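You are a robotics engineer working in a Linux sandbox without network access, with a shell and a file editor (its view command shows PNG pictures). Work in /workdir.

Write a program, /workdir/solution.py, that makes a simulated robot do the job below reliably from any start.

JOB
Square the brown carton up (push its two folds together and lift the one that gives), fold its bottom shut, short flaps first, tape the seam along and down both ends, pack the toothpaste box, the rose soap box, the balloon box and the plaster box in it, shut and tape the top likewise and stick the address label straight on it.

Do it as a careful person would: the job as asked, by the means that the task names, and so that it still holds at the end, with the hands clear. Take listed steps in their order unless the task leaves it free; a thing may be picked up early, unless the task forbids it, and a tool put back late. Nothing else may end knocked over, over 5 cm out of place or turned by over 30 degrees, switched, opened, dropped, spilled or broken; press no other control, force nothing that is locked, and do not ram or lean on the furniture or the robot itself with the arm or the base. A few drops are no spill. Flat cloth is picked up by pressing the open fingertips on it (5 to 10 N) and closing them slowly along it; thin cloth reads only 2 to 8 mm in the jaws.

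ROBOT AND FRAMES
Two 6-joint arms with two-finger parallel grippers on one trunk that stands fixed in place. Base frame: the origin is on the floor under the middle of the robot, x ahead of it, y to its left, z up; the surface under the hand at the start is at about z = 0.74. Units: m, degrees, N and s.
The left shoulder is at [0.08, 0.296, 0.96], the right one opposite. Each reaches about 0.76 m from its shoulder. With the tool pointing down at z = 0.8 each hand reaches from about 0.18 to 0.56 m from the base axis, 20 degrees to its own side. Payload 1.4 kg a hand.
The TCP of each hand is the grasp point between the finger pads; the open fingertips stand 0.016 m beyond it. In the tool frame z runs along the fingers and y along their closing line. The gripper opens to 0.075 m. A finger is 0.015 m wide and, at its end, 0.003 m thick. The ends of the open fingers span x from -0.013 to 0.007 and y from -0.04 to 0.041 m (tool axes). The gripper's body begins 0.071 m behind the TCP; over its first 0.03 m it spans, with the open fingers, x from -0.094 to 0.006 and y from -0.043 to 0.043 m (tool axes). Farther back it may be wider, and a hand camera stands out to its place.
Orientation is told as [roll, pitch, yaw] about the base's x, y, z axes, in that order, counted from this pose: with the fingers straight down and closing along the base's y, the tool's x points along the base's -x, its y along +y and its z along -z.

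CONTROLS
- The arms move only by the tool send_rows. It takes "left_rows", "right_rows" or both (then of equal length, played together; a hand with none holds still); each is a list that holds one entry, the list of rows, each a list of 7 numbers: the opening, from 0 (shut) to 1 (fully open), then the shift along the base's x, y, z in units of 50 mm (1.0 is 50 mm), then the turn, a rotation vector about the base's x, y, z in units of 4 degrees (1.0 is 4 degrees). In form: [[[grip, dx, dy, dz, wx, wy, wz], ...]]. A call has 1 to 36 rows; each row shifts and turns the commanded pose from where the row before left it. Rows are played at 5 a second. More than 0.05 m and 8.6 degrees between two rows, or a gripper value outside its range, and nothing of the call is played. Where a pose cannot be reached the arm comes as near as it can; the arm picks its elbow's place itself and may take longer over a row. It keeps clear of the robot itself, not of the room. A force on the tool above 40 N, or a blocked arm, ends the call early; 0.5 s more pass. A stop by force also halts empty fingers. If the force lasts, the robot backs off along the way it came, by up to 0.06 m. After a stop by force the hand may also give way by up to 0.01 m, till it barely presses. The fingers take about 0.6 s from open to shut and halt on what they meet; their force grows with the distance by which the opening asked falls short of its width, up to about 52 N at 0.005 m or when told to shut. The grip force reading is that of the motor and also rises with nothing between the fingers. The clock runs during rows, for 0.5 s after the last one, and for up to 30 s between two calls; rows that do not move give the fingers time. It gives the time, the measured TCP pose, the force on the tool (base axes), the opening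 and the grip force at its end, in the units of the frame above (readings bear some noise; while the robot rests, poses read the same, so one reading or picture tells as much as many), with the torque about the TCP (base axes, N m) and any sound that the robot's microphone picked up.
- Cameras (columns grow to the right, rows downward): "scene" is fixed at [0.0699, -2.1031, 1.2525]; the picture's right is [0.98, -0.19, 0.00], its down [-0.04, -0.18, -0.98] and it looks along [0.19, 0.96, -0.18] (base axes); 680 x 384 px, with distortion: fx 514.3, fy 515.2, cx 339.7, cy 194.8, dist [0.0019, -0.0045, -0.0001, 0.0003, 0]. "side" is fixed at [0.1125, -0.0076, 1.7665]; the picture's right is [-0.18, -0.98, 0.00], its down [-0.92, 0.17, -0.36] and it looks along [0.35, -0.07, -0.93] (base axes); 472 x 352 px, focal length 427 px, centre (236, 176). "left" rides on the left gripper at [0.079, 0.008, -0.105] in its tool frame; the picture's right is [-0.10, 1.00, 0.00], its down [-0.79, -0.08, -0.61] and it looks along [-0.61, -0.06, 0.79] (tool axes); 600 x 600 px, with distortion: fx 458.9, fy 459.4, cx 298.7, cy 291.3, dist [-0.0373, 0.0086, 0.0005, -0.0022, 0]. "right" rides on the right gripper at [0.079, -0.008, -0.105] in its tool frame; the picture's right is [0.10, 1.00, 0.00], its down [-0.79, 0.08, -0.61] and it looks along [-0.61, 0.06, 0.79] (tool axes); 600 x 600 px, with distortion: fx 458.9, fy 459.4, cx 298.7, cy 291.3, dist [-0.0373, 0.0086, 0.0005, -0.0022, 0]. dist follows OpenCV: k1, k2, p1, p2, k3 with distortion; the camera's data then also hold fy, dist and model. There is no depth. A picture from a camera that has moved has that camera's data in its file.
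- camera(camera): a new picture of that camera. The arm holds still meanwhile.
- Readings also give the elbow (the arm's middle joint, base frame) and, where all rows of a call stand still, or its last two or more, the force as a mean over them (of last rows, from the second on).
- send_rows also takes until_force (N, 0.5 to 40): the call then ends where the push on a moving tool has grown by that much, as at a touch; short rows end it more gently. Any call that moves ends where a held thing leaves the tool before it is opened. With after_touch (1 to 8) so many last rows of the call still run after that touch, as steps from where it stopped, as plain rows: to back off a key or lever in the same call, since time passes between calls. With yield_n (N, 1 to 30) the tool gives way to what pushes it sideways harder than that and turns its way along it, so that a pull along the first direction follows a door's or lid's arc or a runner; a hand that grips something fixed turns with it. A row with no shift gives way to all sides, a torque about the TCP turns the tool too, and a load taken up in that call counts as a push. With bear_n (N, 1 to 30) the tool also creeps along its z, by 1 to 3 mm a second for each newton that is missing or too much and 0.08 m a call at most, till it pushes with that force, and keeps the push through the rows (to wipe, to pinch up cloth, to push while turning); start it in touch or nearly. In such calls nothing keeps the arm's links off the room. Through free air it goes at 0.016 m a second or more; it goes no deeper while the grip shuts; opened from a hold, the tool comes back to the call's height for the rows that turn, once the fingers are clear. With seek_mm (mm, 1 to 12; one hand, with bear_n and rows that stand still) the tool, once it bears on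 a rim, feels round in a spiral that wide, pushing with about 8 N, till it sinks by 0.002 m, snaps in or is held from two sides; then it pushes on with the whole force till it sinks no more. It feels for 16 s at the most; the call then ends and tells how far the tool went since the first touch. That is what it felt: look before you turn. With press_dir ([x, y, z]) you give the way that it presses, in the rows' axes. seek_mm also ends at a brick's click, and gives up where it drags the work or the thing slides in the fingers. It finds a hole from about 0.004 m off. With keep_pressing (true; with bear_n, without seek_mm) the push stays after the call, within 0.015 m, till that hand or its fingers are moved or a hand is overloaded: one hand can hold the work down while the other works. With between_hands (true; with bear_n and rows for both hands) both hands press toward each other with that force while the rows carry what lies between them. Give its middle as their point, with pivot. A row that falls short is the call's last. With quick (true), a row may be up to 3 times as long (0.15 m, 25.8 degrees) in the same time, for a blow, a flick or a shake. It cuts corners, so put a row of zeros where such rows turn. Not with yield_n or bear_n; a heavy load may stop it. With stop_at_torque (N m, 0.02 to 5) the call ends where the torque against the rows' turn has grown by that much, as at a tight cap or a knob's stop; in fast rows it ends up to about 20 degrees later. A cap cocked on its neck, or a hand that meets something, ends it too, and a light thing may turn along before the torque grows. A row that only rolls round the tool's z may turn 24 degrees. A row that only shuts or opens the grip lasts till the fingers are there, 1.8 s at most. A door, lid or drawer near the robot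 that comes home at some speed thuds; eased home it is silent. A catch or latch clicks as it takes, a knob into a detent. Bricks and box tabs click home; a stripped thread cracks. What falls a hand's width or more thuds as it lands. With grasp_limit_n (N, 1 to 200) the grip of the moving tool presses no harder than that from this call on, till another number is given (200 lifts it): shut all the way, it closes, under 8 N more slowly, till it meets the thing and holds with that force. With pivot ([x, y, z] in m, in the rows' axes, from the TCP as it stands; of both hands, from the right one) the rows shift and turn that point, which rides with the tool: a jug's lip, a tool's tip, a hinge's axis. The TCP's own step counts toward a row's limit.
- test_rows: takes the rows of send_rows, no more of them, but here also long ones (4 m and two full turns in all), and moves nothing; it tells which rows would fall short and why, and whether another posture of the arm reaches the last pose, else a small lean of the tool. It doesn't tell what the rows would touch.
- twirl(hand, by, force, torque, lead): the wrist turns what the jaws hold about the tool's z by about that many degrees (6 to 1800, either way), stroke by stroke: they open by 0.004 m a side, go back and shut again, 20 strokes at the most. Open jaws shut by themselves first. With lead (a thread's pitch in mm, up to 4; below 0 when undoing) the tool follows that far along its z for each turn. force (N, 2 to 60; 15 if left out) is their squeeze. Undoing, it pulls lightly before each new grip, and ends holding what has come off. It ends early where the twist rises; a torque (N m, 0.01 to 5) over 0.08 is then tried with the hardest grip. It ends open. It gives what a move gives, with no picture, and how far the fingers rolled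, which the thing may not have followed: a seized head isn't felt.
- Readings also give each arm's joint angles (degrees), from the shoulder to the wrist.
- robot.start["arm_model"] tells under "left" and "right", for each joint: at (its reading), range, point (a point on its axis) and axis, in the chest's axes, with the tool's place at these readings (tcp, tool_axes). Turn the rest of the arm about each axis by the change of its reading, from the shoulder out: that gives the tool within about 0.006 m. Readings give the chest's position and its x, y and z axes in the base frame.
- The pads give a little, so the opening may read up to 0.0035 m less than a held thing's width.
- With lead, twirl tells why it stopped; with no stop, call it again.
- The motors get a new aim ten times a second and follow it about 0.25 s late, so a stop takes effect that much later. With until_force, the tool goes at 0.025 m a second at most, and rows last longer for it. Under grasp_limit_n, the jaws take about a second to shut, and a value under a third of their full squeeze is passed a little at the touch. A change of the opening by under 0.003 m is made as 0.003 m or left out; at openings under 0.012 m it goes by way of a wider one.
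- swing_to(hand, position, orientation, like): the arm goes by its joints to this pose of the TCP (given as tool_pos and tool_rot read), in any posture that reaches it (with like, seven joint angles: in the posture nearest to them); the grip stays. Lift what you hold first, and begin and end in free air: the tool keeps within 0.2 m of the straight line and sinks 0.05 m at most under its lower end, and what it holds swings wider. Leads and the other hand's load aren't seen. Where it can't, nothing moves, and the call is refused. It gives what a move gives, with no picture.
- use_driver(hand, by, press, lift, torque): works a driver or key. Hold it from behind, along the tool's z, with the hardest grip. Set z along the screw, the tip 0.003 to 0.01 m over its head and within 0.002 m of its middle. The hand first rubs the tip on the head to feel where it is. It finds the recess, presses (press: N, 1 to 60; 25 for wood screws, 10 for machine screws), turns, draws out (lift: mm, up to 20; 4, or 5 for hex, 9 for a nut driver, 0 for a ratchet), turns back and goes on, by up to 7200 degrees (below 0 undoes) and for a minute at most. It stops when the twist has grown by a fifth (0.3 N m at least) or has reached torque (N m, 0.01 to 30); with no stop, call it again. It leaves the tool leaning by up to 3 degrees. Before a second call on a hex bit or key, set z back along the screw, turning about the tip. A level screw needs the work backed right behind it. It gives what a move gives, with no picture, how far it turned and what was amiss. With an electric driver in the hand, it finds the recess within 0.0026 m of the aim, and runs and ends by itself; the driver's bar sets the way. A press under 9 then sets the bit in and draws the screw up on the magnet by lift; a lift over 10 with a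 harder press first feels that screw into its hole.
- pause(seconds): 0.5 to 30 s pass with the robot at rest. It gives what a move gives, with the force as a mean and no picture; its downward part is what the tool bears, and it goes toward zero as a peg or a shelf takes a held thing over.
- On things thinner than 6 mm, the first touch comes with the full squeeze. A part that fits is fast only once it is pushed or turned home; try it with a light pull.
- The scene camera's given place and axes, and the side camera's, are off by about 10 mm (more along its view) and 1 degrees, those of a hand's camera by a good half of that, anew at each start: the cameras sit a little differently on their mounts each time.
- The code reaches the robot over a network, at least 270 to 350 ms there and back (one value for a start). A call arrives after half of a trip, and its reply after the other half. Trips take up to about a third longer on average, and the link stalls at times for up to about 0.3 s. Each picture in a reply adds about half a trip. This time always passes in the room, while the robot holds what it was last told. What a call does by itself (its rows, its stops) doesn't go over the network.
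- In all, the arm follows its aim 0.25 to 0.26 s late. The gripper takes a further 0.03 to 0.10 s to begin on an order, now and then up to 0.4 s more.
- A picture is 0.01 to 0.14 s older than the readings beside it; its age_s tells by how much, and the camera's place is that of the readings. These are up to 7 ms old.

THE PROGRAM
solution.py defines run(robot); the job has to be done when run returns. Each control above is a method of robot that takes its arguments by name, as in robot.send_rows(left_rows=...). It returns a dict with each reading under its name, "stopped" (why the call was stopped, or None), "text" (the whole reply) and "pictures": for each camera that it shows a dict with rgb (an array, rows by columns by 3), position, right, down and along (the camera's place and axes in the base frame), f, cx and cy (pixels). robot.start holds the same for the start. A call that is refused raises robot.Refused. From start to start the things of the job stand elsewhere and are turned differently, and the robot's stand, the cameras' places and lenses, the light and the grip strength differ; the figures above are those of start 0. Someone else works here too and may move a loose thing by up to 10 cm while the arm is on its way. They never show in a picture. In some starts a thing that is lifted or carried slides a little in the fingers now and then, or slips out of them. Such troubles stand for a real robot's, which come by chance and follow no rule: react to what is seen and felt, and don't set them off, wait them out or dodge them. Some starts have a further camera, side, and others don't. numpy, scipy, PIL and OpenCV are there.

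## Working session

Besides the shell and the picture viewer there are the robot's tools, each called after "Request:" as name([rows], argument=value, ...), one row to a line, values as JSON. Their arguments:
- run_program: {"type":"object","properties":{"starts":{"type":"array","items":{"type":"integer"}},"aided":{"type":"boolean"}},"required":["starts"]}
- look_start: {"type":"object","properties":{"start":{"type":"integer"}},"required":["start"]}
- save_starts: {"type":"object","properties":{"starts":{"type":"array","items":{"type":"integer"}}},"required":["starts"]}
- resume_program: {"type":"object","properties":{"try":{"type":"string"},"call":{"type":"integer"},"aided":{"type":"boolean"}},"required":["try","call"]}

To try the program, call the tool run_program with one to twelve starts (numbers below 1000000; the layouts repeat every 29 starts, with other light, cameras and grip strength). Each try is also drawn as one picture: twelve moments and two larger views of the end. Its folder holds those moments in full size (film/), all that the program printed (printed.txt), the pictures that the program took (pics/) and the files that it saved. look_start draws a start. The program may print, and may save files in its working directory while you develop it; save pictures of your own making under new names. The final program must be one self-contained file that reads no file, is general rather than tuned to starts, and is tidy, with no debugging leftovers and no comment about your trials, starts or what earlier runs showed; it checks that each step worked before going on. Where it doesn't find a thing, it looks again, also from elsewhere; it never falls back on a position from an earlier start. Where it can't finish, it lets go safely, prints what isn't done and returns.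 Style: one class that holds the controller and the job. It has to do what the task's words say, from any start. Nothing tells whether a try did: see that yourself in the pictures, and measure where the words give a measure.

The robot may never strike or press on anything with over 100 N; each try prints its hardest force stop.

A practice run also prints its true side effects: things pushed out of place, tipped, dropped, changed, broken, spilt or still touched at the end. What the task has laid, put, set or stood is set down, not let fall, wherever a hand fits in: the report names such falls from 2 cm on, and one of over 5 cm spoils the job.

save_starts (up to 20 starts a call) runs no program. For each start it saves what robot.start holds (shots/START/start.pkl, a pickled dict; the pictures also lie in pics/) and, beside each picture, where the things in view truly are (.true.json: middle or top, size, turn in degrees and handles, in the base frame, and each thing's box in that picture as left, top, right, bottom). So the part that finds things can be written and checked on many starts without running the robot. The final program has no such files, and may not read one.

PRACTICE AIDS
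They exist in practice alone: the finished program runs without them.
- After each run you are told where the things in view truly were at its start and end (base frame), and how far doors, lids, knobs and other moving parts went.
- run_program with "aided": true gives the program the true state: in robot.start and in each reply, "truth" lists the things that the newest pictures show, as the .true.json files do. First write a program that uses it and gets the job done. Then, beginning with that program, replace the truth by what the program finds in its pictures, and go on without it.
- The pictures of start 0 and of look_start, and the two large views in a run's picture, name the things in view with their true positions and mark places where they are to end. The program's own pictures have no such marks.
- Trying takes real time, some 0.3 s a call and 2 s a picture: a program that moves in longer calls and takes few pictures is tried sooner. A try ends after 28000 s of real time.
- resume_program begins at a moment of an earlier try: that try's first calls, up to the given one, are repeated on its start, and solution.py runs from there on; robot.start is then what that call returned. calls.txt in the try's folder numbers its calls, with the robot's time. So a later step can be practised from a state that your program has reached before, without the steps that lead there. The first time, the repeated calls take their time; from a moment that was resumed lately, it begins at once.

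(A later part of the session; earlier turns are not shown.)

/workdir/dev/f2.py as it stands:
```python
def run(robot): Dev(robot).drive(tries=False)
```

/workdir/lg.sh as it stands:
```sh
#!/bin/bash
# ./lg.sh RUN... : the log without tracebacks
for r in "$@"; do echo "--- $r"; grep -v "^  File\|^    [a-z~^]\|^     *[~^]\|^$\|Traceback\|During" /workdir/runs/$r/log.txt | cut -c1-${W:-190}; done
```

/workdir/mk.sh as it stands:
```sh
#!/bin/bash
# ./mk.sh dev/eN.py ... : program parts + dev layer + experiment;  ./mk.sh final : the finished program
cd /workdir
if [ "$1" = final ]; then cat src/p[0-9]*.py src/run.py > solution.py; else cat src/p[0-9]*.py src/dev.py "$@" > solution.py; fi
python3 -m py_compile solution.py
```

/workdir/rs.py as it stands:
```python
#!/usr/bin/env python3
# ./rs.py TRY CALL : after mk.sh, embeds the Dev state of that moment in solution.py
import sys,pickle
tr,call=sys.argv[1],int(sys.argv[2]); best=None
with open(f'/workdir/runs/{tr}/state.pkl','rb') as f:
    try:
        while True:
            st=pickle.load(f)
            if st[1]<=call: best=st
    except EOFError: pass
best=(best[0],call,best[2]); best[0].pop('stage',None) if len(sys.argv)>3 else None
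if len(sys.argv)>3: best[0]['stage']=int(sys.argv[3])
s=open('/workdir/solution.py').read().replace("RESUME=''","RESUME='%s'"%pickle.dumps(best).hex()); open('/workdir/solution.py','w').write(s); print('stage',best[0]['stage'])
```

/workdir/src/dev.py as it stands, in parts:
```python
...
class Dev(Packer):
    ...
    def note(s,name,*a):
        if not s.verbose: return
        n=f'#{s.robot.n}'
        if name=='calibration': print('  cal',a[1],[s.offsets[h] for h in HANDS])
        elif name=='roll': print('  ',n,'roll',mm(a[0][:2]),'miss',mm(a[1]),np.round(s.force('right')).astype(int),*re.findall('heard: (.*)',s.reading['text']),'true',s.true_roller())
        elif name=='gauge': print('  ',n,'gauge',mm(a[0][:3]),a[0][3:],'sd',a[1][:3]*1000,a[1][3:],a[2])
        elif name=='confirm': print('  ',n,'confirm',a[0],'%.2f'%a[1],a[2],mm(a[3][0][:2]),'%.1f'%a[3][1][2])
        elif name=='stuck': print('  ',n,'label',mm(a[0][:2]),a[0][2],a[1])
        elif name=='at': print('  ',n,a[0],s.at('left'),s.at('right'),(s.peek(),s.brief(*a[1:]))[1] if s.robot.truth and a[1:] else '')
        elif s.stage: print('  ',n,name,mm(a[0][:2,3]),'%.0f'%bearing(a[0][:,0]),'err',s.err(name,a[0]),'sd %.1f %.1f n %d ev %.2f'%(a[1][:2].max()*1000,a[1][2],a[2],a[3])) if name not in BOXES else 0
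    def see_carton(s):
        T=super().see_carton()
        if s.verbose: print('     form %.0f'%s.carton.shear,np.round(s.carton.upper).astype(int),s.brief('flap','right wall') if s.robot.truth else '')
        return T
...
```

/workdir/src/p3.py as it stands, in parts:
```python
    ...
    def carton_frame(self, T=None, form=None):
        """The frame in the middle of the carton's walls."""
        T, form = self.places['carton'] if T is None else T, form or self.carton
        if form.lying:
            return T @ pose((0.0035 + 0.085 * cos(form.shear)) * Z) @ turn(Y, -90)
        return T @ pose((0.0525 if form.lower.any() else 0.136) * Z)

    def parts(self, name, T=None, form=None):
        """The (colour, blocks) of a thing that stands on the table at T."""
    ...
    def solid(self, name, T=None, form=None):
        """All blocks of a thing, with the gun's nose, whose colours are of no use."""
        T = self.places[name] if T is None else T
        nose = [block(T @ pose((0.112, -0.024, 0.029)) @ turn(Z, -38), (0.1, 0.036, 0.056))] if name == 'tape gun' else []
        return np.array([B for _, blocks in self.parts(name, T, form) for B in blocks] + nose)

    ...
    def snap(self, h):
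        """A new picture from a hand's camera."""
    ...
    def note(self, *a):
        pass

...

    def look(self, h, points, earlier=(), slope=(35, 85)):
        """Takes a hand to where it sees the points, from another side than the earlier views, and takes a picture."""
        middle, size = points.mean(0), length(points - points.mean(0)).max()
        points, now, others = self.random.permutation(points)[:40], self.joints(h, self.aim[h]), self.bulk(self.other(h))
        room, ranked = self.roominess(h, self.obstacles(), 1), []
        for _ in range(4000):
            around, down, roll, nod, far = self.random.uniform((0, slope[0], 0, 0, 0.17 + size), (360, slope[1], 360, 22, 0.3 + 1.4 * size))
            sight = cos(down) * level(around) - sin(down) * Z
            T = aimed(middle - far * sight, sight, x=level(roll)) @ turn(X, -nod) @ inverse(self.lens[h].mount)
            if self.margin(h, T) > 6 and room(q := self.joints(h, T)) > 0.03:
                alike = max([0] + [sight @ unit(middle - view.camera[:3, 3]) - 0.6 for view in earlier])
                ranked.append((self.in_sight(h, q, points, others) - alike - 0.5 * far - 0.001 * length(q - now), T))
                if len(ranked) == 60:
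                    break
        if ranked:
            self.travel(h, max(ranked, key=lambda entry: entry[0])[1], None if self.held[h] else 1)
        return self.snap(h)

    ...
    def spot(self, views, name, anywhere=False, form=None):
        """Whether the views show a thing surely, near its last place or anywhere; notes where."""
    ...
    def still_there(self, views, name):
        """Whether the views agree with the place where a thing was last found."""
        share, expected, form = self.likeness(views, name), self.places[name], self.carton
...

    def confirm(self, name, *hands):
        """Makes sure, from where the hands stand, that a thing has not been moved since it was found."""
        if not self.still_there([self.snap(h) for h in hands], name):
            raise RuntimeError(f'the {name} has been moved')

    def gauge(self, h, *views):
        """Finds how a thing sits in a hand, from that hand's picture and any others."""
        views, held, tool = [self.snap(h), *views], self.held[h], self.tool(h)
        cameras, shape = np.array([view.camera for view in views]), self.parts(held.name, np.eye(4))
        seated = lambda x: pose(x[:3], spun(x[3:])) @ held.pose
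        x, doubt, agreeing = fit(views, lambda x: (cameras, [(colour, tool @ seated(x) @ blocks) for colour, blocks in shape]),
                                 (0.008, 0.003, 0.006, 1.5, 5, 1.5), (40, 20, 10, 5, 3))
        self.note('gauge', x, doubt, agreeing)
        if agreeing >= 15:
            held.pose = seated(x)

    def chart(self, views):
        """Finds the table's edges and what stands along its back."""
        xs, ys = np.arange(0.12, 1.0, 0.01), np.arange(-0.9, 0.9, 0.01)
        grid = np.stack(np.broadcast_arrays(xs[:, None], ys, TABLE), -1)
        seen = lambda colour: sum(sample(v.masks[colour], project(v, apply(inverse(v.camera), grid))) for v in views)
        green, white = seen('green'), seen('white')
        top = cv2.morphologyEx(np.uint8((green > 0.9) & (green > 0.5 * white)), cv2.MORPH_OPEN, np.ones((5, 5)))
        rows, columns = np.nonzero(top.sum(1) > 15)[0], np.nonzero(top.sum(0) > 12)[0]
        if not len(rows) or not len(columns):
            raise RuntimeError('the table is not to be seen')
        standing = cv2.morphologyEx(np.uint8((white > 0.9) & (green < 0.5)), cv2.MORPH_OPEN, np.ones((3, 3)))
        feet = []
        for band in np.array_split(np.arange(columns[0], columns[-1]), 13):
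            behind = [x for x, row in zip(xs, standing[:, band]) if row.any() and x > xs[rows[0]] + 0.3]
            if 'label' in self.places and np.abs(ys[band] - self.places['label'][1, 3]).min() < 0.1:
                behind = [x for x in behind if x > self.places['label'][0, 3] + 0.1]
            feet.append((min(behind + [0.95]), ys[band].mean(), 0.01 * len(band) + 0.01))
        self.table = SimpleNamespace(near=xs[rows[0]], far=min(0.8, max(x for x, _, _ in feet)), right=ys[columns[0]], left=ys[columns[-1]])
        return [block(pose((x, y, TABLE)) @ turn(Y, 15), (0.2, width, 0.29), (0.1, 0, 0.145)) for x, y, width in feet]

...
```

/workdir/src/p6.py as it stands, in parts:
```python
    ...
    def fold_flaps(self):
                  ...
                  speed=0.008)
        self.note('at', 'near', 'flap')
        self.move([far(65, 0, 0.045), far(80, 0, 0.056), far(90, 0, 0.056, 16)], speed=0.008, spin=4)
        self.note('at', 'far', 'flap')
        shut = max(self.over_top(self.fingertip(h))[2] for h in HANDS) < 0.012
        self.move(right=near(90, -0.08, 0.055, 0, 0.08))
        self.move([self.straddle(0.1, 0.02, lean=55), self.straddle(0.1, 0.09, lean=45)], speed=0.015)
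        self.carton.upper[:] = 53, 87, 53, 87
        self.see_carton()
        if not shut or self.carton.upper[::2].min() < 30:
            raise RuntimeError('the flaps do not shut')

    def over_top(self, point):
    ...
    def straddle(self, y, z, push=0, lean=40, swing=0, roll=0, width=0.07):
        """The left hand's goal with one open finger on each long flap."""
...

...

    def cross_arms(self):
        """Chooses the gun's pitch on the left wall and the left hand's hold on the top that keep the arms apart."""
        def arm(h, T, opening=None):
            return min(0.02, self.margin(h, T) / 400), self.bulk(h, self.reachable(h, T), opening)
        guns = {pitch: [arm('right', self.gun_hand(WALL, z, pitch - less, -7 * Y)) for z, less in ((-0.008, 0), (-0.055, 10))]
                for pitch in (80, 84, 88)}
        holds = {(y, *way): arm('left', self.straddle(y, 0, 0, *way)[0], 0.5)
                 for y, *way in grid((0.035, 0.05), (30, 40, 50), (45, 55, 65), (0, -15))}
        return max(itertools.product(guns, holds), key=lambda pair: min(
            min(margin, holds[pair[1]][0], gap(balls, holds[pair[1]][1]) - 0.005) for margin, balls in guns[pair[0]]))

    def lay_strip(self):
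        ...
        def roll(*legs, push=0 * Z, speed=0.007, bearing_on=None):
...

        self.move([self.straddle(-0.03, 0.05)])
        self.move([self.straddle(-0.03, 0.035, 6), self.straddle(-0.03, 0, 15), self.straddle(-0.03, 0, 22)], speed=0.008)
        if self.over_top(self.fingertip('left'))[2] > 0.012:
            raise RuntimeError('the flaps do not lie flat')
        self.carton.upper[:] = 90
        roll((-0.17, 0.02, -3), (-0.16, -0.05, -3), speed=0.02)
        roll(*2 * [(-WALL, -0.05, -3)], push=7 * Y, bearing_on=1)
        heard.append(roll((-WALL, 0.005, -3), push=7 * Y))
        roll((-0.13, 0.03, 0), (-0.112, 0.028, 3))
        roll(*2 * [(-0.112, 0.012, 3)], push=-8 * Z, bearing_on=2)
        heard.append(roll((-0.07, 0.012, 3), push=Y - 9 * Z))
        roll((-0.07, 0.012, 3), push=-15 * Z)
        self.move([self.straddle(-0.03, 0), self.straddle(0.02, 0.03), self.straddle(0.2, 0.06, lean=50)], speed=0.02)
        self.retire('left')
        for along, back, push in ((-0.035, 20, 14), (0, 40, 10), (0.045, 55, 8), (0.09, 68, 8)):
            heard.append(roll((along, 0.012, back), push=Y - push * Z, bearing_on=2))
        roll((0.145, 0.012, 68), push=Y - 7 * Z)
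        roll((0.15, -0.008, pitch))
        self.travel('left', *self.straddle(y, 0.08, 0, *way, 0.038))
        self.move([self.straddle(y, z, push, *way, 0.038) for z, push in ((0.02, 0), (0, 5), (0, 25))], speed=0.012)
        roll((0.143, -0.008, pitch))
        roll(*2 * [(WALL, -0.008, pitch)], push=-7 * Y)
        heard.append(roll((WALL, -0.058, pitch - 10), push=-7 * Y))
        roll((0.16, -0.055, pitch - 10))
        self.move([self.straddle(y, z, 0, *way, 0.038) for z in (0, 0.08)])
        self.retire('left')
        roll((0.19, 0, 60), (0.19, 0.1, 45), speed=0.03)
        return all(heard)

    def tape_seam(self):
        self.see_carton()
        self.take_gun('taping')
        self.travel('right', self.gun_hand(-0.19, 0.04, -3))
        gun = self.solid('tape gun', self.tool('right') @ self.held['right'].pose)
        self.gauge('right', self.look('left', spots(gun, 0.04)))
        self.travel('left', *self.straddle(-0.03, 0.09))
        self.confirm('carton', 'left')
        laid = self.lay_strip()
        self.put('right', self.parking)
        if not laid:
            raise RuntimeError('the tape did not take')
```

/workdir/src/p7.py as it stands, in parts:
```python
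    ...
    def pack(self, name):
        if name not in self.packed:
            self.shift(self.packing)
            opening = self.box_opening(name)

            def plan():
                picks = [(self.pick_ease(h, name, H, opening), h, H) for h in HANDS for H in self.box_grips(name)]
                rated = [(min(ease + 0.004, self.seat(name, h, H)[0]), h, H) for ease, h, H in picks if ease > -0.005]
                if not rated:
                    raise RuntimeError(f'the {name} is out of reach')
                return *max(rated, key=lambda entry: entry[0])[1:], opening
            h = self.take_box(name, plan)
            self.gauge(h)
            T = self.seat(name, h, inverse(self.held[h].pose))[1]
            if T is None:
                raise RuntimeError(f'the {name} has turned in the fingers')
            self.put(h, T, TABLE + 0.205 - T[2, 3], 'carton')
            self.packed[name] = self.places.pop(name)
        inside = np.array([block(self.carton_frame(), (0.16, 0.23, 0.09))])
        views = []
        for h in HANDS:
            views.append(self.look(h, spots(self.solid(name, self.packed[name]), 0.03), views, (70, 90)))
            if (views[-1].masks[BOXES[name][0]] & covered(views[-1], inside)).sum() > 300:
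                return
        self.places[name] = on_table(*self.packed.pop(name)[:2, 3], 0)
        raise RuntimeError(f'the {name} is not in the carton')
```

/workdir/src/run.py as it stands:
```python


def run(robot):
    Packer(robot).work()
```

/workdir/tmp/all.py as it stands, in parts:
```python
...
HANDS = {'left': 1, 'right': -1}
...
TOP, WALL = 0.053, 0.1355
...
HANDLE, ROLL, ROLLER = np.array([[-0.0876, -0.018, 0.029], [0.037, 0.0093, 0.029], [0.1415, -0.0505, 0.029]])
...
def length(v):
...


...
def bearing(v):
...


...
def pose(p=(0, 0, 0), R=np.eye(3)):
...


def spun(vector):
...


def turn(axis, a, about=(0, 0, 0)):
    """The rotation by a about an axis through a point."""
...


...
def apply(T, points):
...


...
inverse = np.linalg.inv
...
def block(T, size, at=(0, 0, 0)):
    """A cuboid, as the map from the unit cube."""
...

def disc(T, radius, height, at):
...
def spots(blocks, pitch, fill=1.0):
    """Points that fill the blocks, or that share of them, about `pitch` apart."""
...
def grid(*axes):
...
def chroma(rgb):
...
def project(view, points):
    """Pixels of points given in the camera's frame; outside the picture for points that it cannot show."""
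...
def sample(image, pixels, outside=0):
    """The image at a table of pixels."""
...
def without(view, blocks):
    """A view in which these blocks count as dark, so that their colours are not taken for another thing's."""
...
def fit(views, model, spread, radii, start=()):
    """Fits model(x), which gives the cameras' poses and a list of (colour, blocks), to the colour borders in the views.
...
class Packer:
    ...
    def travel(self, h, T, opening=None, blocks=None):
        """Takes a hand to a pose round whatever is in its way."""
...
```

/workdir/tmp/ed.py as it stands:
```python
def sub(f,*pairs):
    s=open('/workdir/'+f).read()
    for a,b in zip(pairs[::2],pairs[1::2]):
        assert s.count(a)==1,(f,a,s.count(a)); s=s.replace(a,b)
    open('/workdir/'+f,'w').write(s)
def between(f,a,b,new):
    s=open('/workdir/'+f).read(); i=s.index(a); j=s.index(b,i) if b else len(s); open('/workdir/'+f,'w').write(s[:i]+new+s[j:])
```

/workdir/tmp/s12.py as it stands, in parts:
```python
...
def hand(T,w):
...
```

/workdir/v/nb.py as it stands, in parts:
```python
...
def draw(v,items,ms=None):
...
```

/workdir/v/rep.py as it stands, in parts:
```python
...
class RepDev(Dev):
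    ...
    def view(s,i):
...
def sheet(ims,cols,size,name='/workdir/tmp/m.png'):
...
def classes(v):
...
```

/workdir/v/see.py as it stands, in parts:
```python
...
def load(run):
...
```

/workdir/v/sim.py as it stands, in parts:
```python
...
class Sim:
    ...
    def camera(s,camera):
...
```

View /workdir/tmp/m.png

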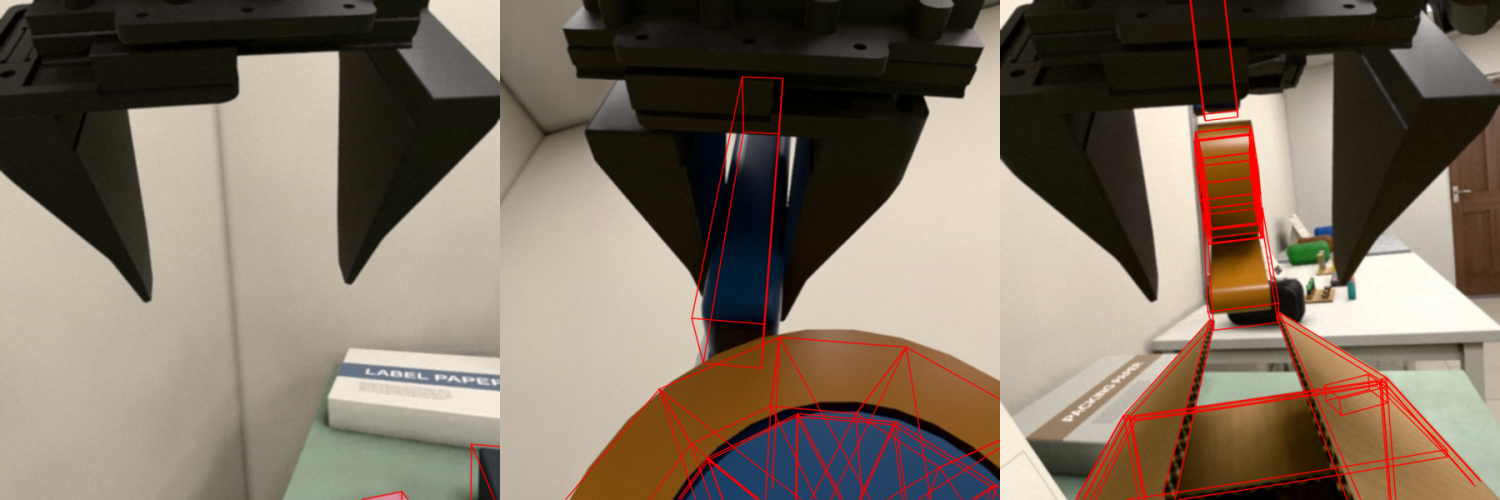

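```bash
cd /workdir; cat > tmp/e.py <<'E'
exec(open('/workdir/tmp/ed.py').read())
between('src/p3.py','    def confirm(','    def chart(','''    def confirm(self, name, *hands):
        """Makes sure, from where the hands stand, that a thing has not been moved since it was found. Returns the views."""
        views = [self.snap(h) for h in hands]
        if not self.still_there(views, name):
            raise RuntimeError(f'the {name} has been moved')
        return views

    def gauge(self, h, view, shape):
        """Finds how a thing with these (colour, blocks) sits in a hand."""
        held, tool = self.held[h], self.tool(h)
        seated = lambda x: pose(x[:3], spun(x[3:])) @ held.pose
        x, doubt, agreeing = fit([view], lambda x: (view.camera[None], [(colour, tool @ seated(x) @ blocks) for colour, blocks in shape]),
                                 (0.008, 0.003, 0.006, 1.5, 5, 1.5), (40, 20, 10, 5, 3))
        self.note('gauge', x, doubt, agreeing)
        if agreeing >= 15:
            held.pose = seated(x)

''')
sub('src/p6.py','''        gun = self.solid('tape gun', self.tool('right') @ self.held['right'].pose)
        self.gauge('right', self.look('left', spots(gun, 0.04)))
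        self.travel('left', *self.straddle(-0.03, 0.09))
        self.confirm('carton', 'left')
''','''        self.travel('left', *self.straddle(-0.03, 0.09))
        tape = disc(np.eye(4), 0.0533, 0.051, ROLL) + [block(pose((0.094, -0.045, 0.029)) @ turn(Z, -10), (0.118, 0.02, 0.05))]
        self.gauge('right', *self.confirm('carton', 'left'), [('orange', np.array(tape))])
''','roll((-WALL, 0.005, -3), push=7 * Y)','roll((-WALL, -0.006, -3), push=7 * Y)',
"        roll((-0.13, 0.03, 0), (-0.112, 0.028, 3))\n","        roll((-0.14, -0.004, -3), (-0.13, 0.03, 0), (-0.112, 0.028, 3))\n")
sub('src/p7.py','self.gauge(h)','self.gauge(h, self.snap(h), self.parts(name, np.eye(4)))')
E
python3 tmp/e.py; cat > tmp/g1.py <<'E'
import sys; sys.argv=['x']
exec(open('/workdir/v/see.py').read().split("if __name__")[0])
c=load('073_start3'); c.verbose=True
i=[i for i,x in enumerate(c.robot.R) if x[0]==194][0]; v=c.view(i)
tape = disc(np.eye(4), 0.0533, 0.051, ROLL) + [block(pose((0.094, -0.045, 0.029)) @ turn(Z, -10), (0.118, 0.02, 0.05))]
a=apply(c.tool('right')@c.held['right'].pose,ROLLER)
Dev.note=Dev.note
c.note=lambda n,*x: print(n,*[np.round(np.array(k)*1000,1) for k in x])
c.gauge('right',v,[('orange',np.array(tape))])
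print((apply(c.tool('right')@c.held['right'].pose,ROLLER)-a)*1000)
sheet([draw(v,[c.tool('right')@c.held['right'].pose@np.array(tape)]),classes(v)],2,600)
E
python3 tmp/g1.py
```

```text
gauge [   -6.3    -0.5    -3.4  -183.1 -1745.2  -949.5] [   0.5    1.6    0.9 1072.7  524.1 1146.1] 79000
[ 3.6 -3.1  5.5]
```

View /workdir/tmp/m.png

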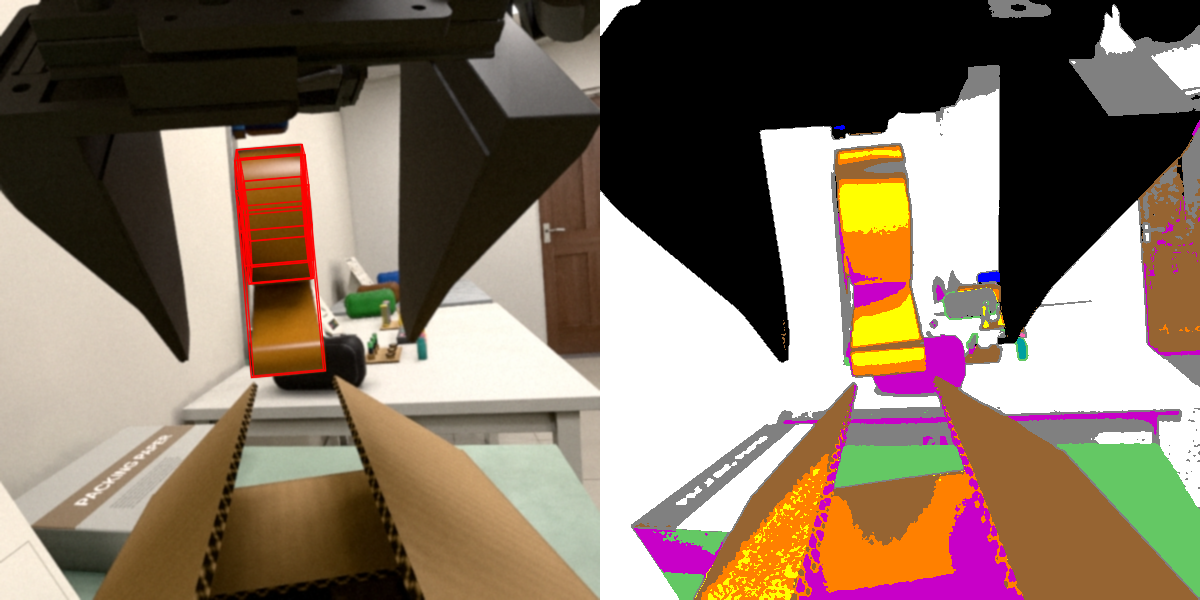

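```bash
cd /workdir; ./mk.sh dev/f2.py; ./rs.py 073_start3 176 5
```

```text
stage 5
```

Request:
resume_program(try="073_start3", call=176, aided=true)

```text
start 3: the program ran to its end; ended at 1239 s after 346 calls; force stops 0; side effects: none; picture: runs/077_start3/film.png
truly, at the start (base frame, m): toothpaste box middle [0.31, 0.191, 0.756], turned 104.0 degrees; brown carton inside top [0.405, -0.005, 0.828], turned -90.0 degrees; rose soap box middle [0.419, 0.245, 0.755], turned 168.0 degrees; balloon box middle [0.351, 0.367, 0.758], turned 138.0 degrees; plaster box middle [0.335, -0.37, 0.753], turned -93.0 degrees; address label middle [0.535, 0.24, 0.815], turned -90.0 degrees; blue tape gun middle [0.484, -0.441, 0.769], turned 10.0 degrees; brown carton right bottom flap middle [0.36, -0.21, 0.745], turned to -0.0 degrees (shut 90.0, open 0.0); brown carton back bottom flap middle [0.356, -0.175, 0.752], turned to 0.0 degrees (shut 90.0, open 0.0); brown carton right wall middle [0.45, -0.21, 0.745], turned to 2.0 degrees (shut 90.0, open 0.0); brown carton back wall middle [0.45, -0.175, 0.752], turned to 178.0 degrees (shut 90.0, open 0.0); brown carton right top flap middle [0.54, -0.21, 0.745], turned to -0.0 degrees (shut 90.0, open 0.0); brown carton back top flap middle [0.544, -0.175, 0.752], turned to 0.0 degrees (shut 90.0, open 0.0)
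truly, at the end (base frame, m): brown carton middle [0.538, -0.09, 0.792], turned -71.0 degrees; address label middle [0.421, -0.128, 0.845], turned -160.0 degrees; blue tape gun middle [0.485, -0.44, 0.769], turned 9.0 degrees; brown carton right top flap middle [0.483, -0.191, 0.839], turned to 90.0 degrees (shut 90.0, open 0.0); brown carton right wall middle [0.496, -0.232, 0.792], turned to 91.1 degrees (shut 90.0, open 0.0); brown carton back top flap middle [0.414, -0.13, 0.843], turned to 90.3 degrees (shut 90.0, open 0.0); brown carton back wall middle [0.373, -0.145, 0.792], turned to 88.9 degrees (shut 90.0, open 0.0); label feeder middle [0.561, 0.24, 0.777], turned -90.0 degrees; brown carton front top flap middle [0.498, -0.105, 0.843], turned to 90.2 degrees (shut 90.0, open 0.0); brown carton back bottom flap middle [0.414, -0.13, 0.742], turned to 90.0 degrees (shut 90.0, open 0.0)
truly, parts that move: brown carton right bottom flap turns from 90 (shut) to 0 (open) degrees: -0 at the start, -0.1 to 129 on the way, 89.7 at the end; brown carton back bottom flap turns from 90 (shut) to 0 (open) degrees: 0 at the start, -1.5 to 90.3 on the way, 90 at the end; brown carton right wall turns from 90 (shut) to 0 (open) degrees: 2 at the start, 2 to 92.1 on the way, 91.1 at the end; brown carton back wall turns from 90 (shut) to 0 (open) degrees: 178 at the start, 87.9 to 178 on the way, 88.9 at the end; brown carton right top flap turns from 90 (shut) to 0 (open) degrees: -0 at the start, -0 to 129 on the way, 90 at the end; brown carton back top flap turns from 90 (shut) to 0 (open) degrees: 0 at the start, -3.8 to 90.3 on the way, 90.3 at the end; brown carton left bottom flap turns from 90 (shut) to 0 (open) degrees: 0.3 at the start, 0.3 to 128.7 on the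 way, 89.7 at the end; brown carton front bottom flap turns from 90 (shut) to 0 (open) degrees: 0 at the start, 0 to 90.3 on the way, 90 at the end
done
```

```bash
cd /workdir; ./lg.sh 077_start3
```

```text
--- 077_start3
== 5 tape the bottom #176 t430
   #180 carton [ 462 -115] 17 err [7 1]0.3 sd 0.3 0.2 n 357 ev 1.00
     form -2 [49 88 50 87] bbf:48 fbf:52 lbf:89 ltf:-0 rbf:89 rtf:-0 rw:92
   #182 tape gun [ 341 -521] 40 err [ 8 -1]-0.2 sd 0.3 0.3 n 118 ev 0.91
   #185 tape gun [ 341 -521] 39 err [ 8 -1]-0.8 sd 0.3 0.2 n 27 ev 1.00
   #185 confirm tape gun 1.00 27 [-1  0] -0.6
   #192 carton [ 463 -114] 17 err [8 3]0.1 sd 0.8 0.3 n 126 ev 1.00
   #192 confirm carton 0.99 126 [1 1] -0.2
   #192 gauge [-6 -1 -2] [-0.3 -1.8 -0.9] sd [0.6 1.8 0.9] [1.1 0.5 1.2] 82
   #195 roll [-160  -50] miss [2 1 3] [ 0  0 -2] true [  -1 -153  -45] C[6 1]0.4
   #197 roll [-136  -50] miss [1 3 5] [ 2 -5 -4] rip true [   1 -135  -44] C[6 1]0.4
   #199 roll [-136   -6] miss [-1  5  2] [ 2 -7 -4] rip true [  -2 -136   -4] C[6 1]0.4
   #201 roll [-112   28] miss [0 3 4] [-2  0 -6] rip true [  -1 -106   34] C[6 1]0.4
   #203 roll [-112   12] miss [-7  4 -4] [0 0 3] true [  -9 -106   11] C[6 1]0.4
   #205 roll [-70  12] miss [ 3  5 -4] [-1 -1  5] rip true [  0 -62  12] C[6 1]0.4
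   #207 roll [-70  12] miss [-2  2 -8] [2 0 9] rip true [ -1 -64  11] C[6 1]0.4
   #211 roll [-35  12] miss [ 1  5 -5] [ 0 -1  8] rip true [ -1 -28  12] C[6 1]0.4
   #213 roll [ 0 12] miss [ 4  4 -2] [-1 -2  6] rip, rip true [-1  4 11] C[6 0]0.3
   #215 roll [45 12] miss [ 2  5 -1] [ 0 -2  4] rip, rip true ?
   #217 roll [90 12] miss [ 1  8 -2] [ 0 -2  4] rip, rip true ?
   #219 roll [145  12] miss [  1  29 -32] [ 0 -2 -4] rip true ?
   #221 roll [150  -8] miss [-2  6 -2] [-1 -4 -4] true ?
   #225 roll [143  -8] miss [-3  5 -5] [ 0  2 -5] true [-14 147 -12] C[5 1]0.4
   #227 roll [136  -8] miss [-6 -1 -4] [-1  5 -3] true [-16 136 -14] C[5 1]0.4
   #229 roll [136 -58] miss [-2 -1  1] [-2  8 -4] rip true [-12 137 -60] C[5 1]0.4
   #231 roll [160 -55] miss [ 5  4 -1] [-1 -2 -3] true [ -4 162 -57] C[5 1]0.4
   #235 roll [190 100] miss [ 4  4 -4] [ 0  2 -5] snap true ?
== 6 turn the carton over #243 t575
   #247 carton [ 470 -119] 17 err [9 1]-0.2 sd 0.3 0.1 n 316 ev 0.99
     form -2 [90 90 90 90] bbf:90 btf:1 fbf:90 lbf:90 ltf:-0 rbf:90 rw:92
   #251 carton [ 468 -119] 16 err [7 1]-0.5 sd 5.8 2.5 n 60 ev 1.00
   #251 confirm carton 1.00 0 [-2  0] -0.3
   #254 squeeze l tip[438   1 877] F[-2 13  1] w69 r tip[ 504 -235  858] F[  5 -14  -3] w0 i:[ 465 -124  929]y-74tNone
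   #259 down l tip[384  96 819] F[-2 14  4] w69 r tip[ 406 -150  813] F[  1 -12   3] w0 i:[393 -27 750]y-87tNone
   #267 carton [396 -26] 7 err [1 2]3.4 sd 0.5 0.2 n 236 ev 0.97
     form 6 [ 0  0  2 -1] bbf:90 btf:1 ftf:-1 lbf:90 ltf:1 rtf:-0 rw:92
== 7 pack the toothpaste box #267 t633
   #271 carton [402 -27] 3 err ? sd 0.3 0.1 n 415 ev 1.00
     form 2 [-1  1  2  1] bbf:90 btf:1 fbf:90 ftf:-1 lbf:90 ltf:1 rtf:-0
   #274 carton [404 -26] 4 err ? sd 2.7 0.2 n 78 ev 1.00
   #274 confirm carton 0.99 0 [1 1] 0.4
   #283 carton [405 -27] 1 err [7 1]0.1 sd 0.8 0.1 n 413 ev 1.00
     form 4 [-1  2  2  0] bbf:90 btf:1 ftf:-1 ltf:1 rbf:90 rtf:-0 rw:92
   #291 gauge [ 1 -1  3] [-0.1  0.2 -0.4] sd [7.8 0.3 1.8] [1.5 1.4 0.5] 25
   #294 carton [409 -29] 1 err [11 -1]0.3 sd 9.7 0.4 n 50 ev 0.93
   #294 confirm carton 0.93 0 [ 4 -2] 0.2
   !! #297 reach left -5 [436 -47 975] [ 47  58  21  85  93 -43]
== 8 pack the rose soap box #300 t708
   #304 carton [407 -30] 1 err [ 9 -2]0.2 sd 0.3 0.1 n 433 ev 0.99
     form 2 [-1  1  1  0] bbf:90 btf:1 ftf:-1 lbf:90 ltf:1 rtf:-0 rw:92
   #312 gauge [-1 -1  1] [0.1 0.6 0. ] sd [0.4 0.3 0.5] [1.  0.9 0.5] 41
   #315 carton [406 -27] 1 err [8 1]0.1 sd 10.1 0.4 n 50 ev 1.00
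   #315 confirm carton 0.98 0 [-1  2] -0.2
   !! #315 reach left -6 [383  -3 928] [ 48  57  34  93  92 -40]
   !! #318 reach left -21 [383  -3 972] [ 48  62  14 108  92 -41]
== 9 pack the balloon box #321 t766
   #325 carton [405 -26] 2 err ? sd 0.3 0.1 n 280 ev 0.99
     form 2 [-2  1  2  0] bbf:90 btf:1 fbf:90 ftf:-1 lbf:90 ltf:1 rtf:-0
   #333 gauge [-2  1  2] [-0.3 -1.  -0.7] sd [0.5 0.3 1.3] [1.  1.3 0.5] 28
   #336 carton [404 -29] 1 err [ 6 -1]-0.1 sd 1.0 0.3 n 77 ev 0.99
   #336 confirm carton 0.97 77 [-1 -3] -0.9
   !! #341 reach left -13 [386 -52 979] [ 46  61  14 100  75 -42]
== 10 pack the plaster box #344 t818
   #348 carton [404 -28] 1 err [6 0]0.1 sd 0.4 0.1 n 389 ev 0.99
     form 2 [-1  2  2  0] bbf:90 btf:1 ftf:-1 lbf:90 ltf:1 rtf:-0 rw:92
   #356 gauge [-1 -2  2] [ 0.1 -0.7  0. ] sd [0.4 0.2 0.6] [1.  1.1 0.5] 34
   #358 carton [404 -28] 1 err [6 0]-0.0 sd 20.0 0.6 n 20 ev 0.99
   #358 confirm carton 0.99 0 [0 0] -0.1
== 11 fold the top shut #364 t870
   #368 carton [405 -27] 1 err [7 1]0.4 sd 1.0 0.1 n 251 ev 0.99
     form 3 [0 1 1 1] bbf:90 btf:1 ftf:-1 lbf:90 ltf:1 rtf:-0 rw:92
   #371 carton [405 -27] 1 err [7 1]0.4 sd 3.6 0.2 n 64 ev 0.99
   #371 confirm carton 0.95 0 [1 0] 0.0
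   #380 carton [ 455 -108] 11 err ? sd 0.3 0.1 n 448 ev 1.00
     form 2 [-2  1  2  0] bbf:90 btf:1 ftf:-1 ltf:1 rbf:90 rtf:-0 rw:92
   #384 carton [ 456 -112] 11 err [ 9 -5]-0.0 sd 1.1 0.1 n 170 ev 1.00
   #384 confirm carton 1.00 170 [ 2 -4] 0.3
   #386 shorts l tip[476 -36 819] F[ 0 -2  9] w0 r tip[ 501 -182  812] F[-1  2  5] w0 bbf:90 fbf:90 ftf:-1 lbf:90 ltf:112 rbf:90 rtf:129
   #391 bridge l tip[471 -36 834] F[ 0 -2  2] w0 r tip[437 -58 832] F[ 1 -1  2] w0 bbf:90 btf:1 fbf:90 ftf:-1 lbf:90 ltf:103 rbf:90 rtf:104
   #395 lean l tip[481 -18 879] F[-3  6 10] w3 r tip[438 -58 832] F[ 0 -1  2] w0 bbf:90 btf:1 fbf:90 ftf:46 lbf:90 ltf:100 rbf:90 rtf:104
   #399 near l tip[457 -23 874] F[3 0 6] w33 r tip[ 423 -122  847] F[0 4 6] w0 bbf:90 btf:90 fbf:90 ftf:56 lbf:90 ltf:90 rbf:90 rtf:90
   #401 far l tip[437 -24 844] F[ 0  0 16] w56 r tip[ 423 -123  846] F[-1  4  6] w0 bbf:90 btf:90 fbf:90 ftf:89 lbf:90 ltf:90 rbf:90 rtf:90
   #408 carton [ 461 -114] 20 err [6 2]0.2 sd 0.3 0.1 n 240 ev 0.99
     form 1 [45 85 53 86] bbf:90 btf:51 fbf:90 ftf:49 lbf:90 ltf:88 rtf:88 rw:91
== 12 tape the top #408 t984
   #412 carton [ 461 -115] 19 err [7 1]0.1 sd 0.3 0.1 n 242 ev 1.00
     form 1 [50 84 52 87] bbf:90 btf:51 fbf:90 ftf:49 lbf:90 ltf:88 rtf:88 rw:91
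   #414 tape gun [ 344 -516] 39 err [7 1]-0.1 sd 0.5 0.3 n 95 ev 0.88
   #417 tape gun [ 344 -520] 39 err [ 7 -3]-0.3 sd 0.3 0.3 n 24 ev 1.00
   #417 confirm tape gun 0.97 24 [ 0 -4] -0.1
   #424 carton [ 463 -111] 20 err [9 5]0.1 sd 0.7 0.4 n 98 ev 0.99
   #424 confirm carton 0.96 98 [2 4] 0.0
   #424 gauge [-5 -2 -1] [-0.3 -0.9 -0.8] sd [0.7 2.3 1. ] [1.2 0.6 1.3] 62
   #427 roll [-160  -50] miss [3 1 4] [ 1  0 -4] true [   1 -149  -43] C[7 1]0.1
   #429 roll [-136  -50] miss [-1 -1  2] [ 1 -6 -4] rip true [  -2 -133  -45] C[7 1]0.1
   #431 roll [-136   -6] miss [-1  1 -2] [ 2 -6 -6] rip true [  -3 -135   -6] C[7 1]0.1
   #433 roll [-112   28] miss [5 0 5] [ 1  0 -3] true [   2 -104   34] C[7 1]0.1
   #435 roll [-112   12] miss [-10   3  -6] [0 1 3] rip true [ -11 -102   11] C[7 1]0.1
   #437 roll [-70  12] miss [ 3  2 -6] [ 1 -1  6] rip true [  5 -63  11] C[7 1]0.1
   #439 roll [-70  12] miss [-1  0 -9] [1 1 8] true [  2 -62  12] C[7 1]0.1
   #443 roll [-35  12] miss [ 3 -1 -5] [-1 -2 11] rip, rip true [  3 -30  11] C[7 1]0.1
   #445 roll [ 0 12] miss [ 4 -1 -1] [1 0 4] rip, rip true [ 1  3 11] C[7 1]0.1
   #447 roll [45 12] miss [-1  2  0] [-2 -2  4] rip, rip true [-6 48 10] C[7 1]0.1
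   #449 roll [90 12] miss [0 1 0] [-1 -4  4] rip, rip true [-5 90 11] C[7 1]0.1
   #451 roll [145  12] miss [  1  20 -28] [-1 -2 -3] rip true ?
   #453 roll [150  -8] miss [-2  0  2] [ 0 -1 -3] true ?
   #457 roll [143  -8] miss [-3  0 -1] [ 0  2 -6] true [-10 145 -14] C[7 1]0.1
   #459 roll [136  -8] miss [-3 -5  2] [-3 10 -4] rip true [-10 136 -12] C[7 1]0.1
   #461 roll [136 -58] miss [-1 -6  5] [-2  6 -3] rip, snap, rip true [ -6 136 -58] C[7 1]0.1
   #463 roll [160 -55] miss [ 3 -1  2] [-1 -2 -3] true [ -3 160 -59] C[7 1]0.1
   #467 roll [190 100] miss [3 2 3] [ 1  3 -4] snap true ?
== 13 stick the label on #475 t1128
   #479 carton [ 464 -114] 19 err [9 2]-0.0 sd 0.4 0.1 n 391 ev 1.00
     form 2 [90 90 90 90] bbf:90 btf:90 fbf:90 ftf:90 lbf:90 ltf:90 rbf:90 rtf:90 rw:91
   #481 label [542 241] 0 err [7 1]0.2 sd 0.3 0.3 n 75 ev 0.88
   #484 label [547 240] -0 err [12  0]-0.1 sd 0.6 0.5 n 47 ev 0.96
   #484 confirm label 0.92 47 [ 6 -1] -0.3
   #504 label [ 3 -3] 0.28228117684504406 64
== 14 put the tape gun back #504 t1205
   #506 tape gun [ 348 -520] 39 err [ 8 -2]-0.3 sd 0.4 0.3 n 104 ev 0.90
   #508 tape gun [ 349 -518] 39 err [9 0]-0.1 sd 0.4 0.3 n 98 ev 0.84
   #510 tape gun [ 350 -517] 39 err [10  1]-0.2 sd 0.6 0.1 n 71 ev 0.95
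   #510 confirm tape gun 0.95 71 [1 1] -0.1
   #521 tape gun [ 493 -441] 10 err [ 8 -1]0.6 sd 0.5 0.2 n 119 ev 0.94
== 15 take the hands away #521 t1236
done
```

View /workdir/runs/077_start3/film.png

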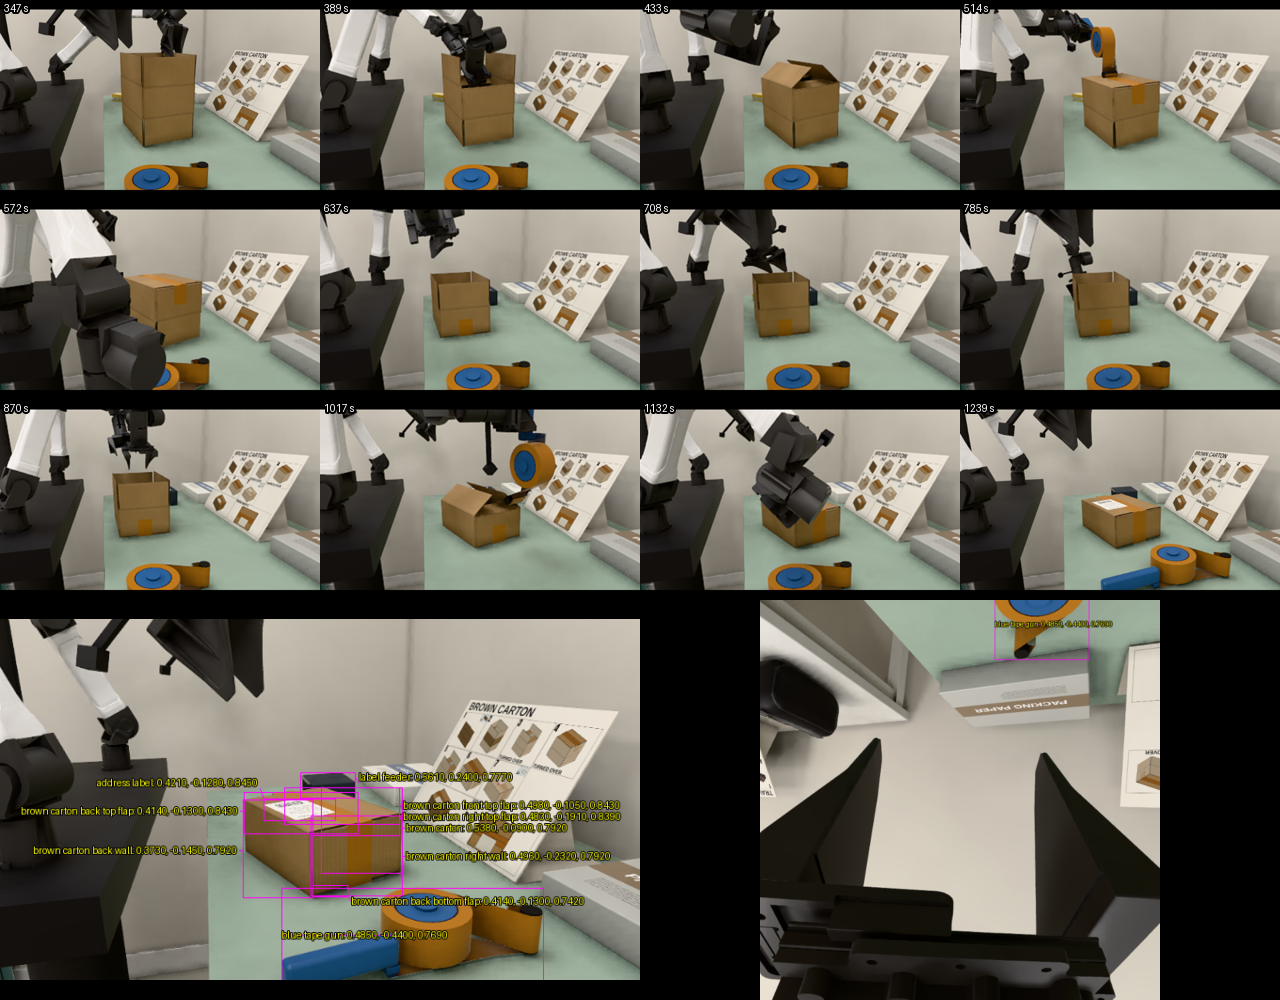

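```bash
cd /workdir
cat > tmp/e.py <<'E'
exec(open('/workdir/tmp/ed.py').read())
sub('src/p3.py','def look(self, h, points, earlier=(), slope=(35, 85)):','def look(self, h, points, earlier=(), slope=(35, 85), toward=(0, 360)):',
"self.random.uniform((0, slope[0], 0, 0, 0.17 + size), (360, slope[1], 360, 22, 0.3 + 1.4 * size))",
"self.random.uniform(*zip(toward, slope, (0, 360), (0, 22), (0.17 + size, 0.3 + 1.4 * size)))",
'''        """Makes sure, from where the hands stand, that a thing has not been moved since it was found. Returns the views."""
        views = [self.snap(h) for h in hands]
        if not self.still_there(views, name):
            raise RuntimeError(f'the {name} has been moved')
        return views
''','''        """Makes sure, from where the hands stand, that a thing has not been moved since it was found."""
        if not self.still_there([self.snap(h) for h in hands], name):
            raise RuntimeError(f'the {name} has been moved')
''')
sub('src/p6.py','''        tape = disc(np.eye(4), 0.0533, 0.051, ROLL) + [block(pose((0.094, -0.045, 0.029)) @ turn(Z, -10), (0.118, 0.02, 0.05))]
        self.gauge('right', *self.confirm('carton', 'left'), [('orange', np.array(tape))])
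''','''        self.sight_gun(self.snap('left'))
''','''    def cross_arms(''','''    def sight_gun(self, view):
        """Finds the carton and the gun in one picture, so that the errors of the arms cancel."""
        bare = without(view, self.solid('tape gun', self.tool('right') @ self.held['right'].pose))
        if not self.still_there([bare], 'carton'):
            raise RuntimeError('the carton has been moved')
        self.spot([bare], 'carton')
        band = block(pose((0.094, -0.045, 0.029)) @ turn(Z, -10), (0.118, 0.02, 0.05))
        self.gauge('right', view, [('orange', np.array([band, *disc(np.eye(4), 0.0533, 0.051, ROLL)]))])

    def cross_arms(''','''        roll((0.15, -0.008, pitch))
''','''        roll((0.15, -0.008, pitch))
        self.sight_gun(self.look('left', apply(self.carton_frame(), grid((-0.09, 0, 0.09), (0.05, 0.12, 0.28), (TOP, 0.12))), slope=(50, 90)))
''','''    def tape_seam(''','''    def tape_shows(self, h):
        """Whether a picture from a hand's end of the carton shows tape on that half of the seam and down that wall."""
        K, side = self.carton_frame(), HANDS[h]
        line = np.array([(0, side * y, TOP) for y in np.arange(0.01, 0.12, 0.02)] + [(0, side * 0.1235, TOP - z) for z in (0.012, 0.03, 0.048)])
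        view = self.look(h, apply(K, line), slope=(35, 55), toward=bearing(-side * K[:, 1]) + np.array([-40, 40]))
        points = line[:, None] + np.outer((-0.05, -0.042, -0.012, -0.008, 0.008, 0.012, 0.042, 0.05), X)
        strength = length(chroma(sample(view.rgb, project(view, apply(inverse(view.camera) @ K, points)))))
        gain = np.median(strength[:, 2:6], 1) - np.median(strength[:, [0, 1, 6, 7]], 1)
        self.note('tape', h, gain)
        return gain.min() > 0.15

    def tape_seam(''','''        if not laid:
''','''        self.see_carton()
        shown = [self.tape_shows(h) for h in HANDS]
        if not laid:
''')
sub('src/dev.py',"        elif name=='stuck':","        elif name=='tape': print('  ',n,'tape',a[0],np.round(a[1]*100).astype(int))\n        elif name=='stuck':")
E
python3 tmp/e.py; echo "def run(robot): Dev(robot).drive(12,tries=False)" > dev/f7.py; ./mk.sh dev/f7.py; ./rs.py 077_start3 408 12
```

```text
stage 12
```

Request:
resume_program(try="077_start3", call=408, aided=true)

```text
start 3: the program ran to its end; ended at 1086 s after 49 calls; force stops 0; side effects: sa gun is still touched; picture: runs/078_start3/film.png
truly, at the start (base frame, m): toothpaste box middle [0.31, 0.191, 0.756], turned 104.0 degrees; brown carton inside top [0.405, -0.005, 0.828], turned -90.0 degrees; rose soap box middle [0.419, 0.245, 0.755], turned 168.0 degrees; balloon box middle [0.351, 0.367, 0.758], turned 138.0 degrees; plaster box middle [0.335, -0.37, 0.753], turned -93.0 degrees; address label middle [0.535, 0.24, 0.815], turned -90.0 degrees; blue tape gun middle [0.484, -0.441, 0.769], turned 10.0 degrees; brown carton right bottom flap middle [0.36, -0.21, 0.745], turned to -0.0 degrees (shut 90.0, open 0.0); brown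 carton back bottom flap middle [0.356, -0.175, 0.752], turned to 0.0 degrees (shut 90.0, open 0.0); brown carton right wall middle [0.45, -0.21, 0.745], turned to 2.0 degrees (shut 90.0, open 0.0); brown carton back wall middle [0.45, -0.175, 0.752], turned to 178.0 degrees (shut 90.0, open 0.0); brown carton right top flap middle [0.54, -0.21, 0.745], turned to -0.0 degrees (shut 90.0, open 0.0); brown carton back top flap middle [0.544, -0.175, 0.752], turned to 0.0 degrees (shut 90.0, open 0.0)
truly, at the end (base frame, m): brown carton middle [0.536, -0.088, 0.792], turned -71.0 degrees; balloon box middle [0.446, -0.162, 0.765], turned 110.0 degrees; address label middle [0.535, 0.24, 0.815], turned -90.0 degrees; blue tape gun middle [0.362, 0.15, 0.912], turned -72.0 degrees; label feeder middle [0.561, 0.24, 0.777], turned -90.0 degrees; brown carton left top flap middle [0.427, -0.041, 0.839], turned to 90.0 degrees (shut 90.0, open 0.0); brown carton back top flap middle [0.412, -0.127, 0.843], turned to 90.3 degrees (shut 90.0, open 0.0); brown carton front top flap middle [0.495, -0.102, 0.843], turned to 90.3 degrees (shut 90.0, open 0.0); brown carton back wall middle [0.371, -0.141, 0.792], turned to 88.8 degrees (shut 90.0, open 0.0); brown carton back bottom flap middle [0.412, -0.127, 0.742], turned to 90.0 degrees (shut 90.0, open 0.0); brown carton front bottom flap middle [0.495, -0.102, 0.742], turned to 90.0 degrees (shut 90.0, open 0.0); brown carton right top flap middle [0.48, -0.189, 0.839], turned to 90.0 degrees (shut 90.0, open 0.0); brown carton right bottom flap middle [0.48, -0.189, 0.745], turned to 89.7 degrees (shut 90.0, open 0.0)
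truly, parts that move: brown carton right bottom flap turns from 90 (shut) to 0 (open) degrees: -0 at the start, -0 to 90 on the way, 89.7 at the end; brown carton back bottom flap turns from 90 (shut) to 0 (open) degrees: 0 at the start, 0 to 90.3 on the way, 90 at the end; brown carton right wall turns from 90 (shut) to 0 (open) degrees: 2 at the start, 2 to 92.1 on the way, 91.2 at the end; brown carton back wall turns from 90 (shut) to 0 (open) degrees: 178 at the start, 87.9 to 178 on the way, 88.8 at the end; brown carton right top flap turns from 90 (shut) to 0 (open) degrees: -0 at the start, -0 to 128.8 on the way, 90 at the end; brown carton back top flap turns from 90 (shut) to 0 (open) degrees: 0 at the start, 0 to 90.3 on the way, 90.3 at the end; brown carton front bottom flap turns from 90 (shut) to 0 (open) degrees: 51.9 at the start, 51.9 to 90.3 on the way, 90 at the end; brown carton left bottom flap turns from 90 (shut) to 0 (open) degrees: 88.8 at the start, 88.8 to 90 on the way, 89.7 at the end
crash in tape the top #455
```

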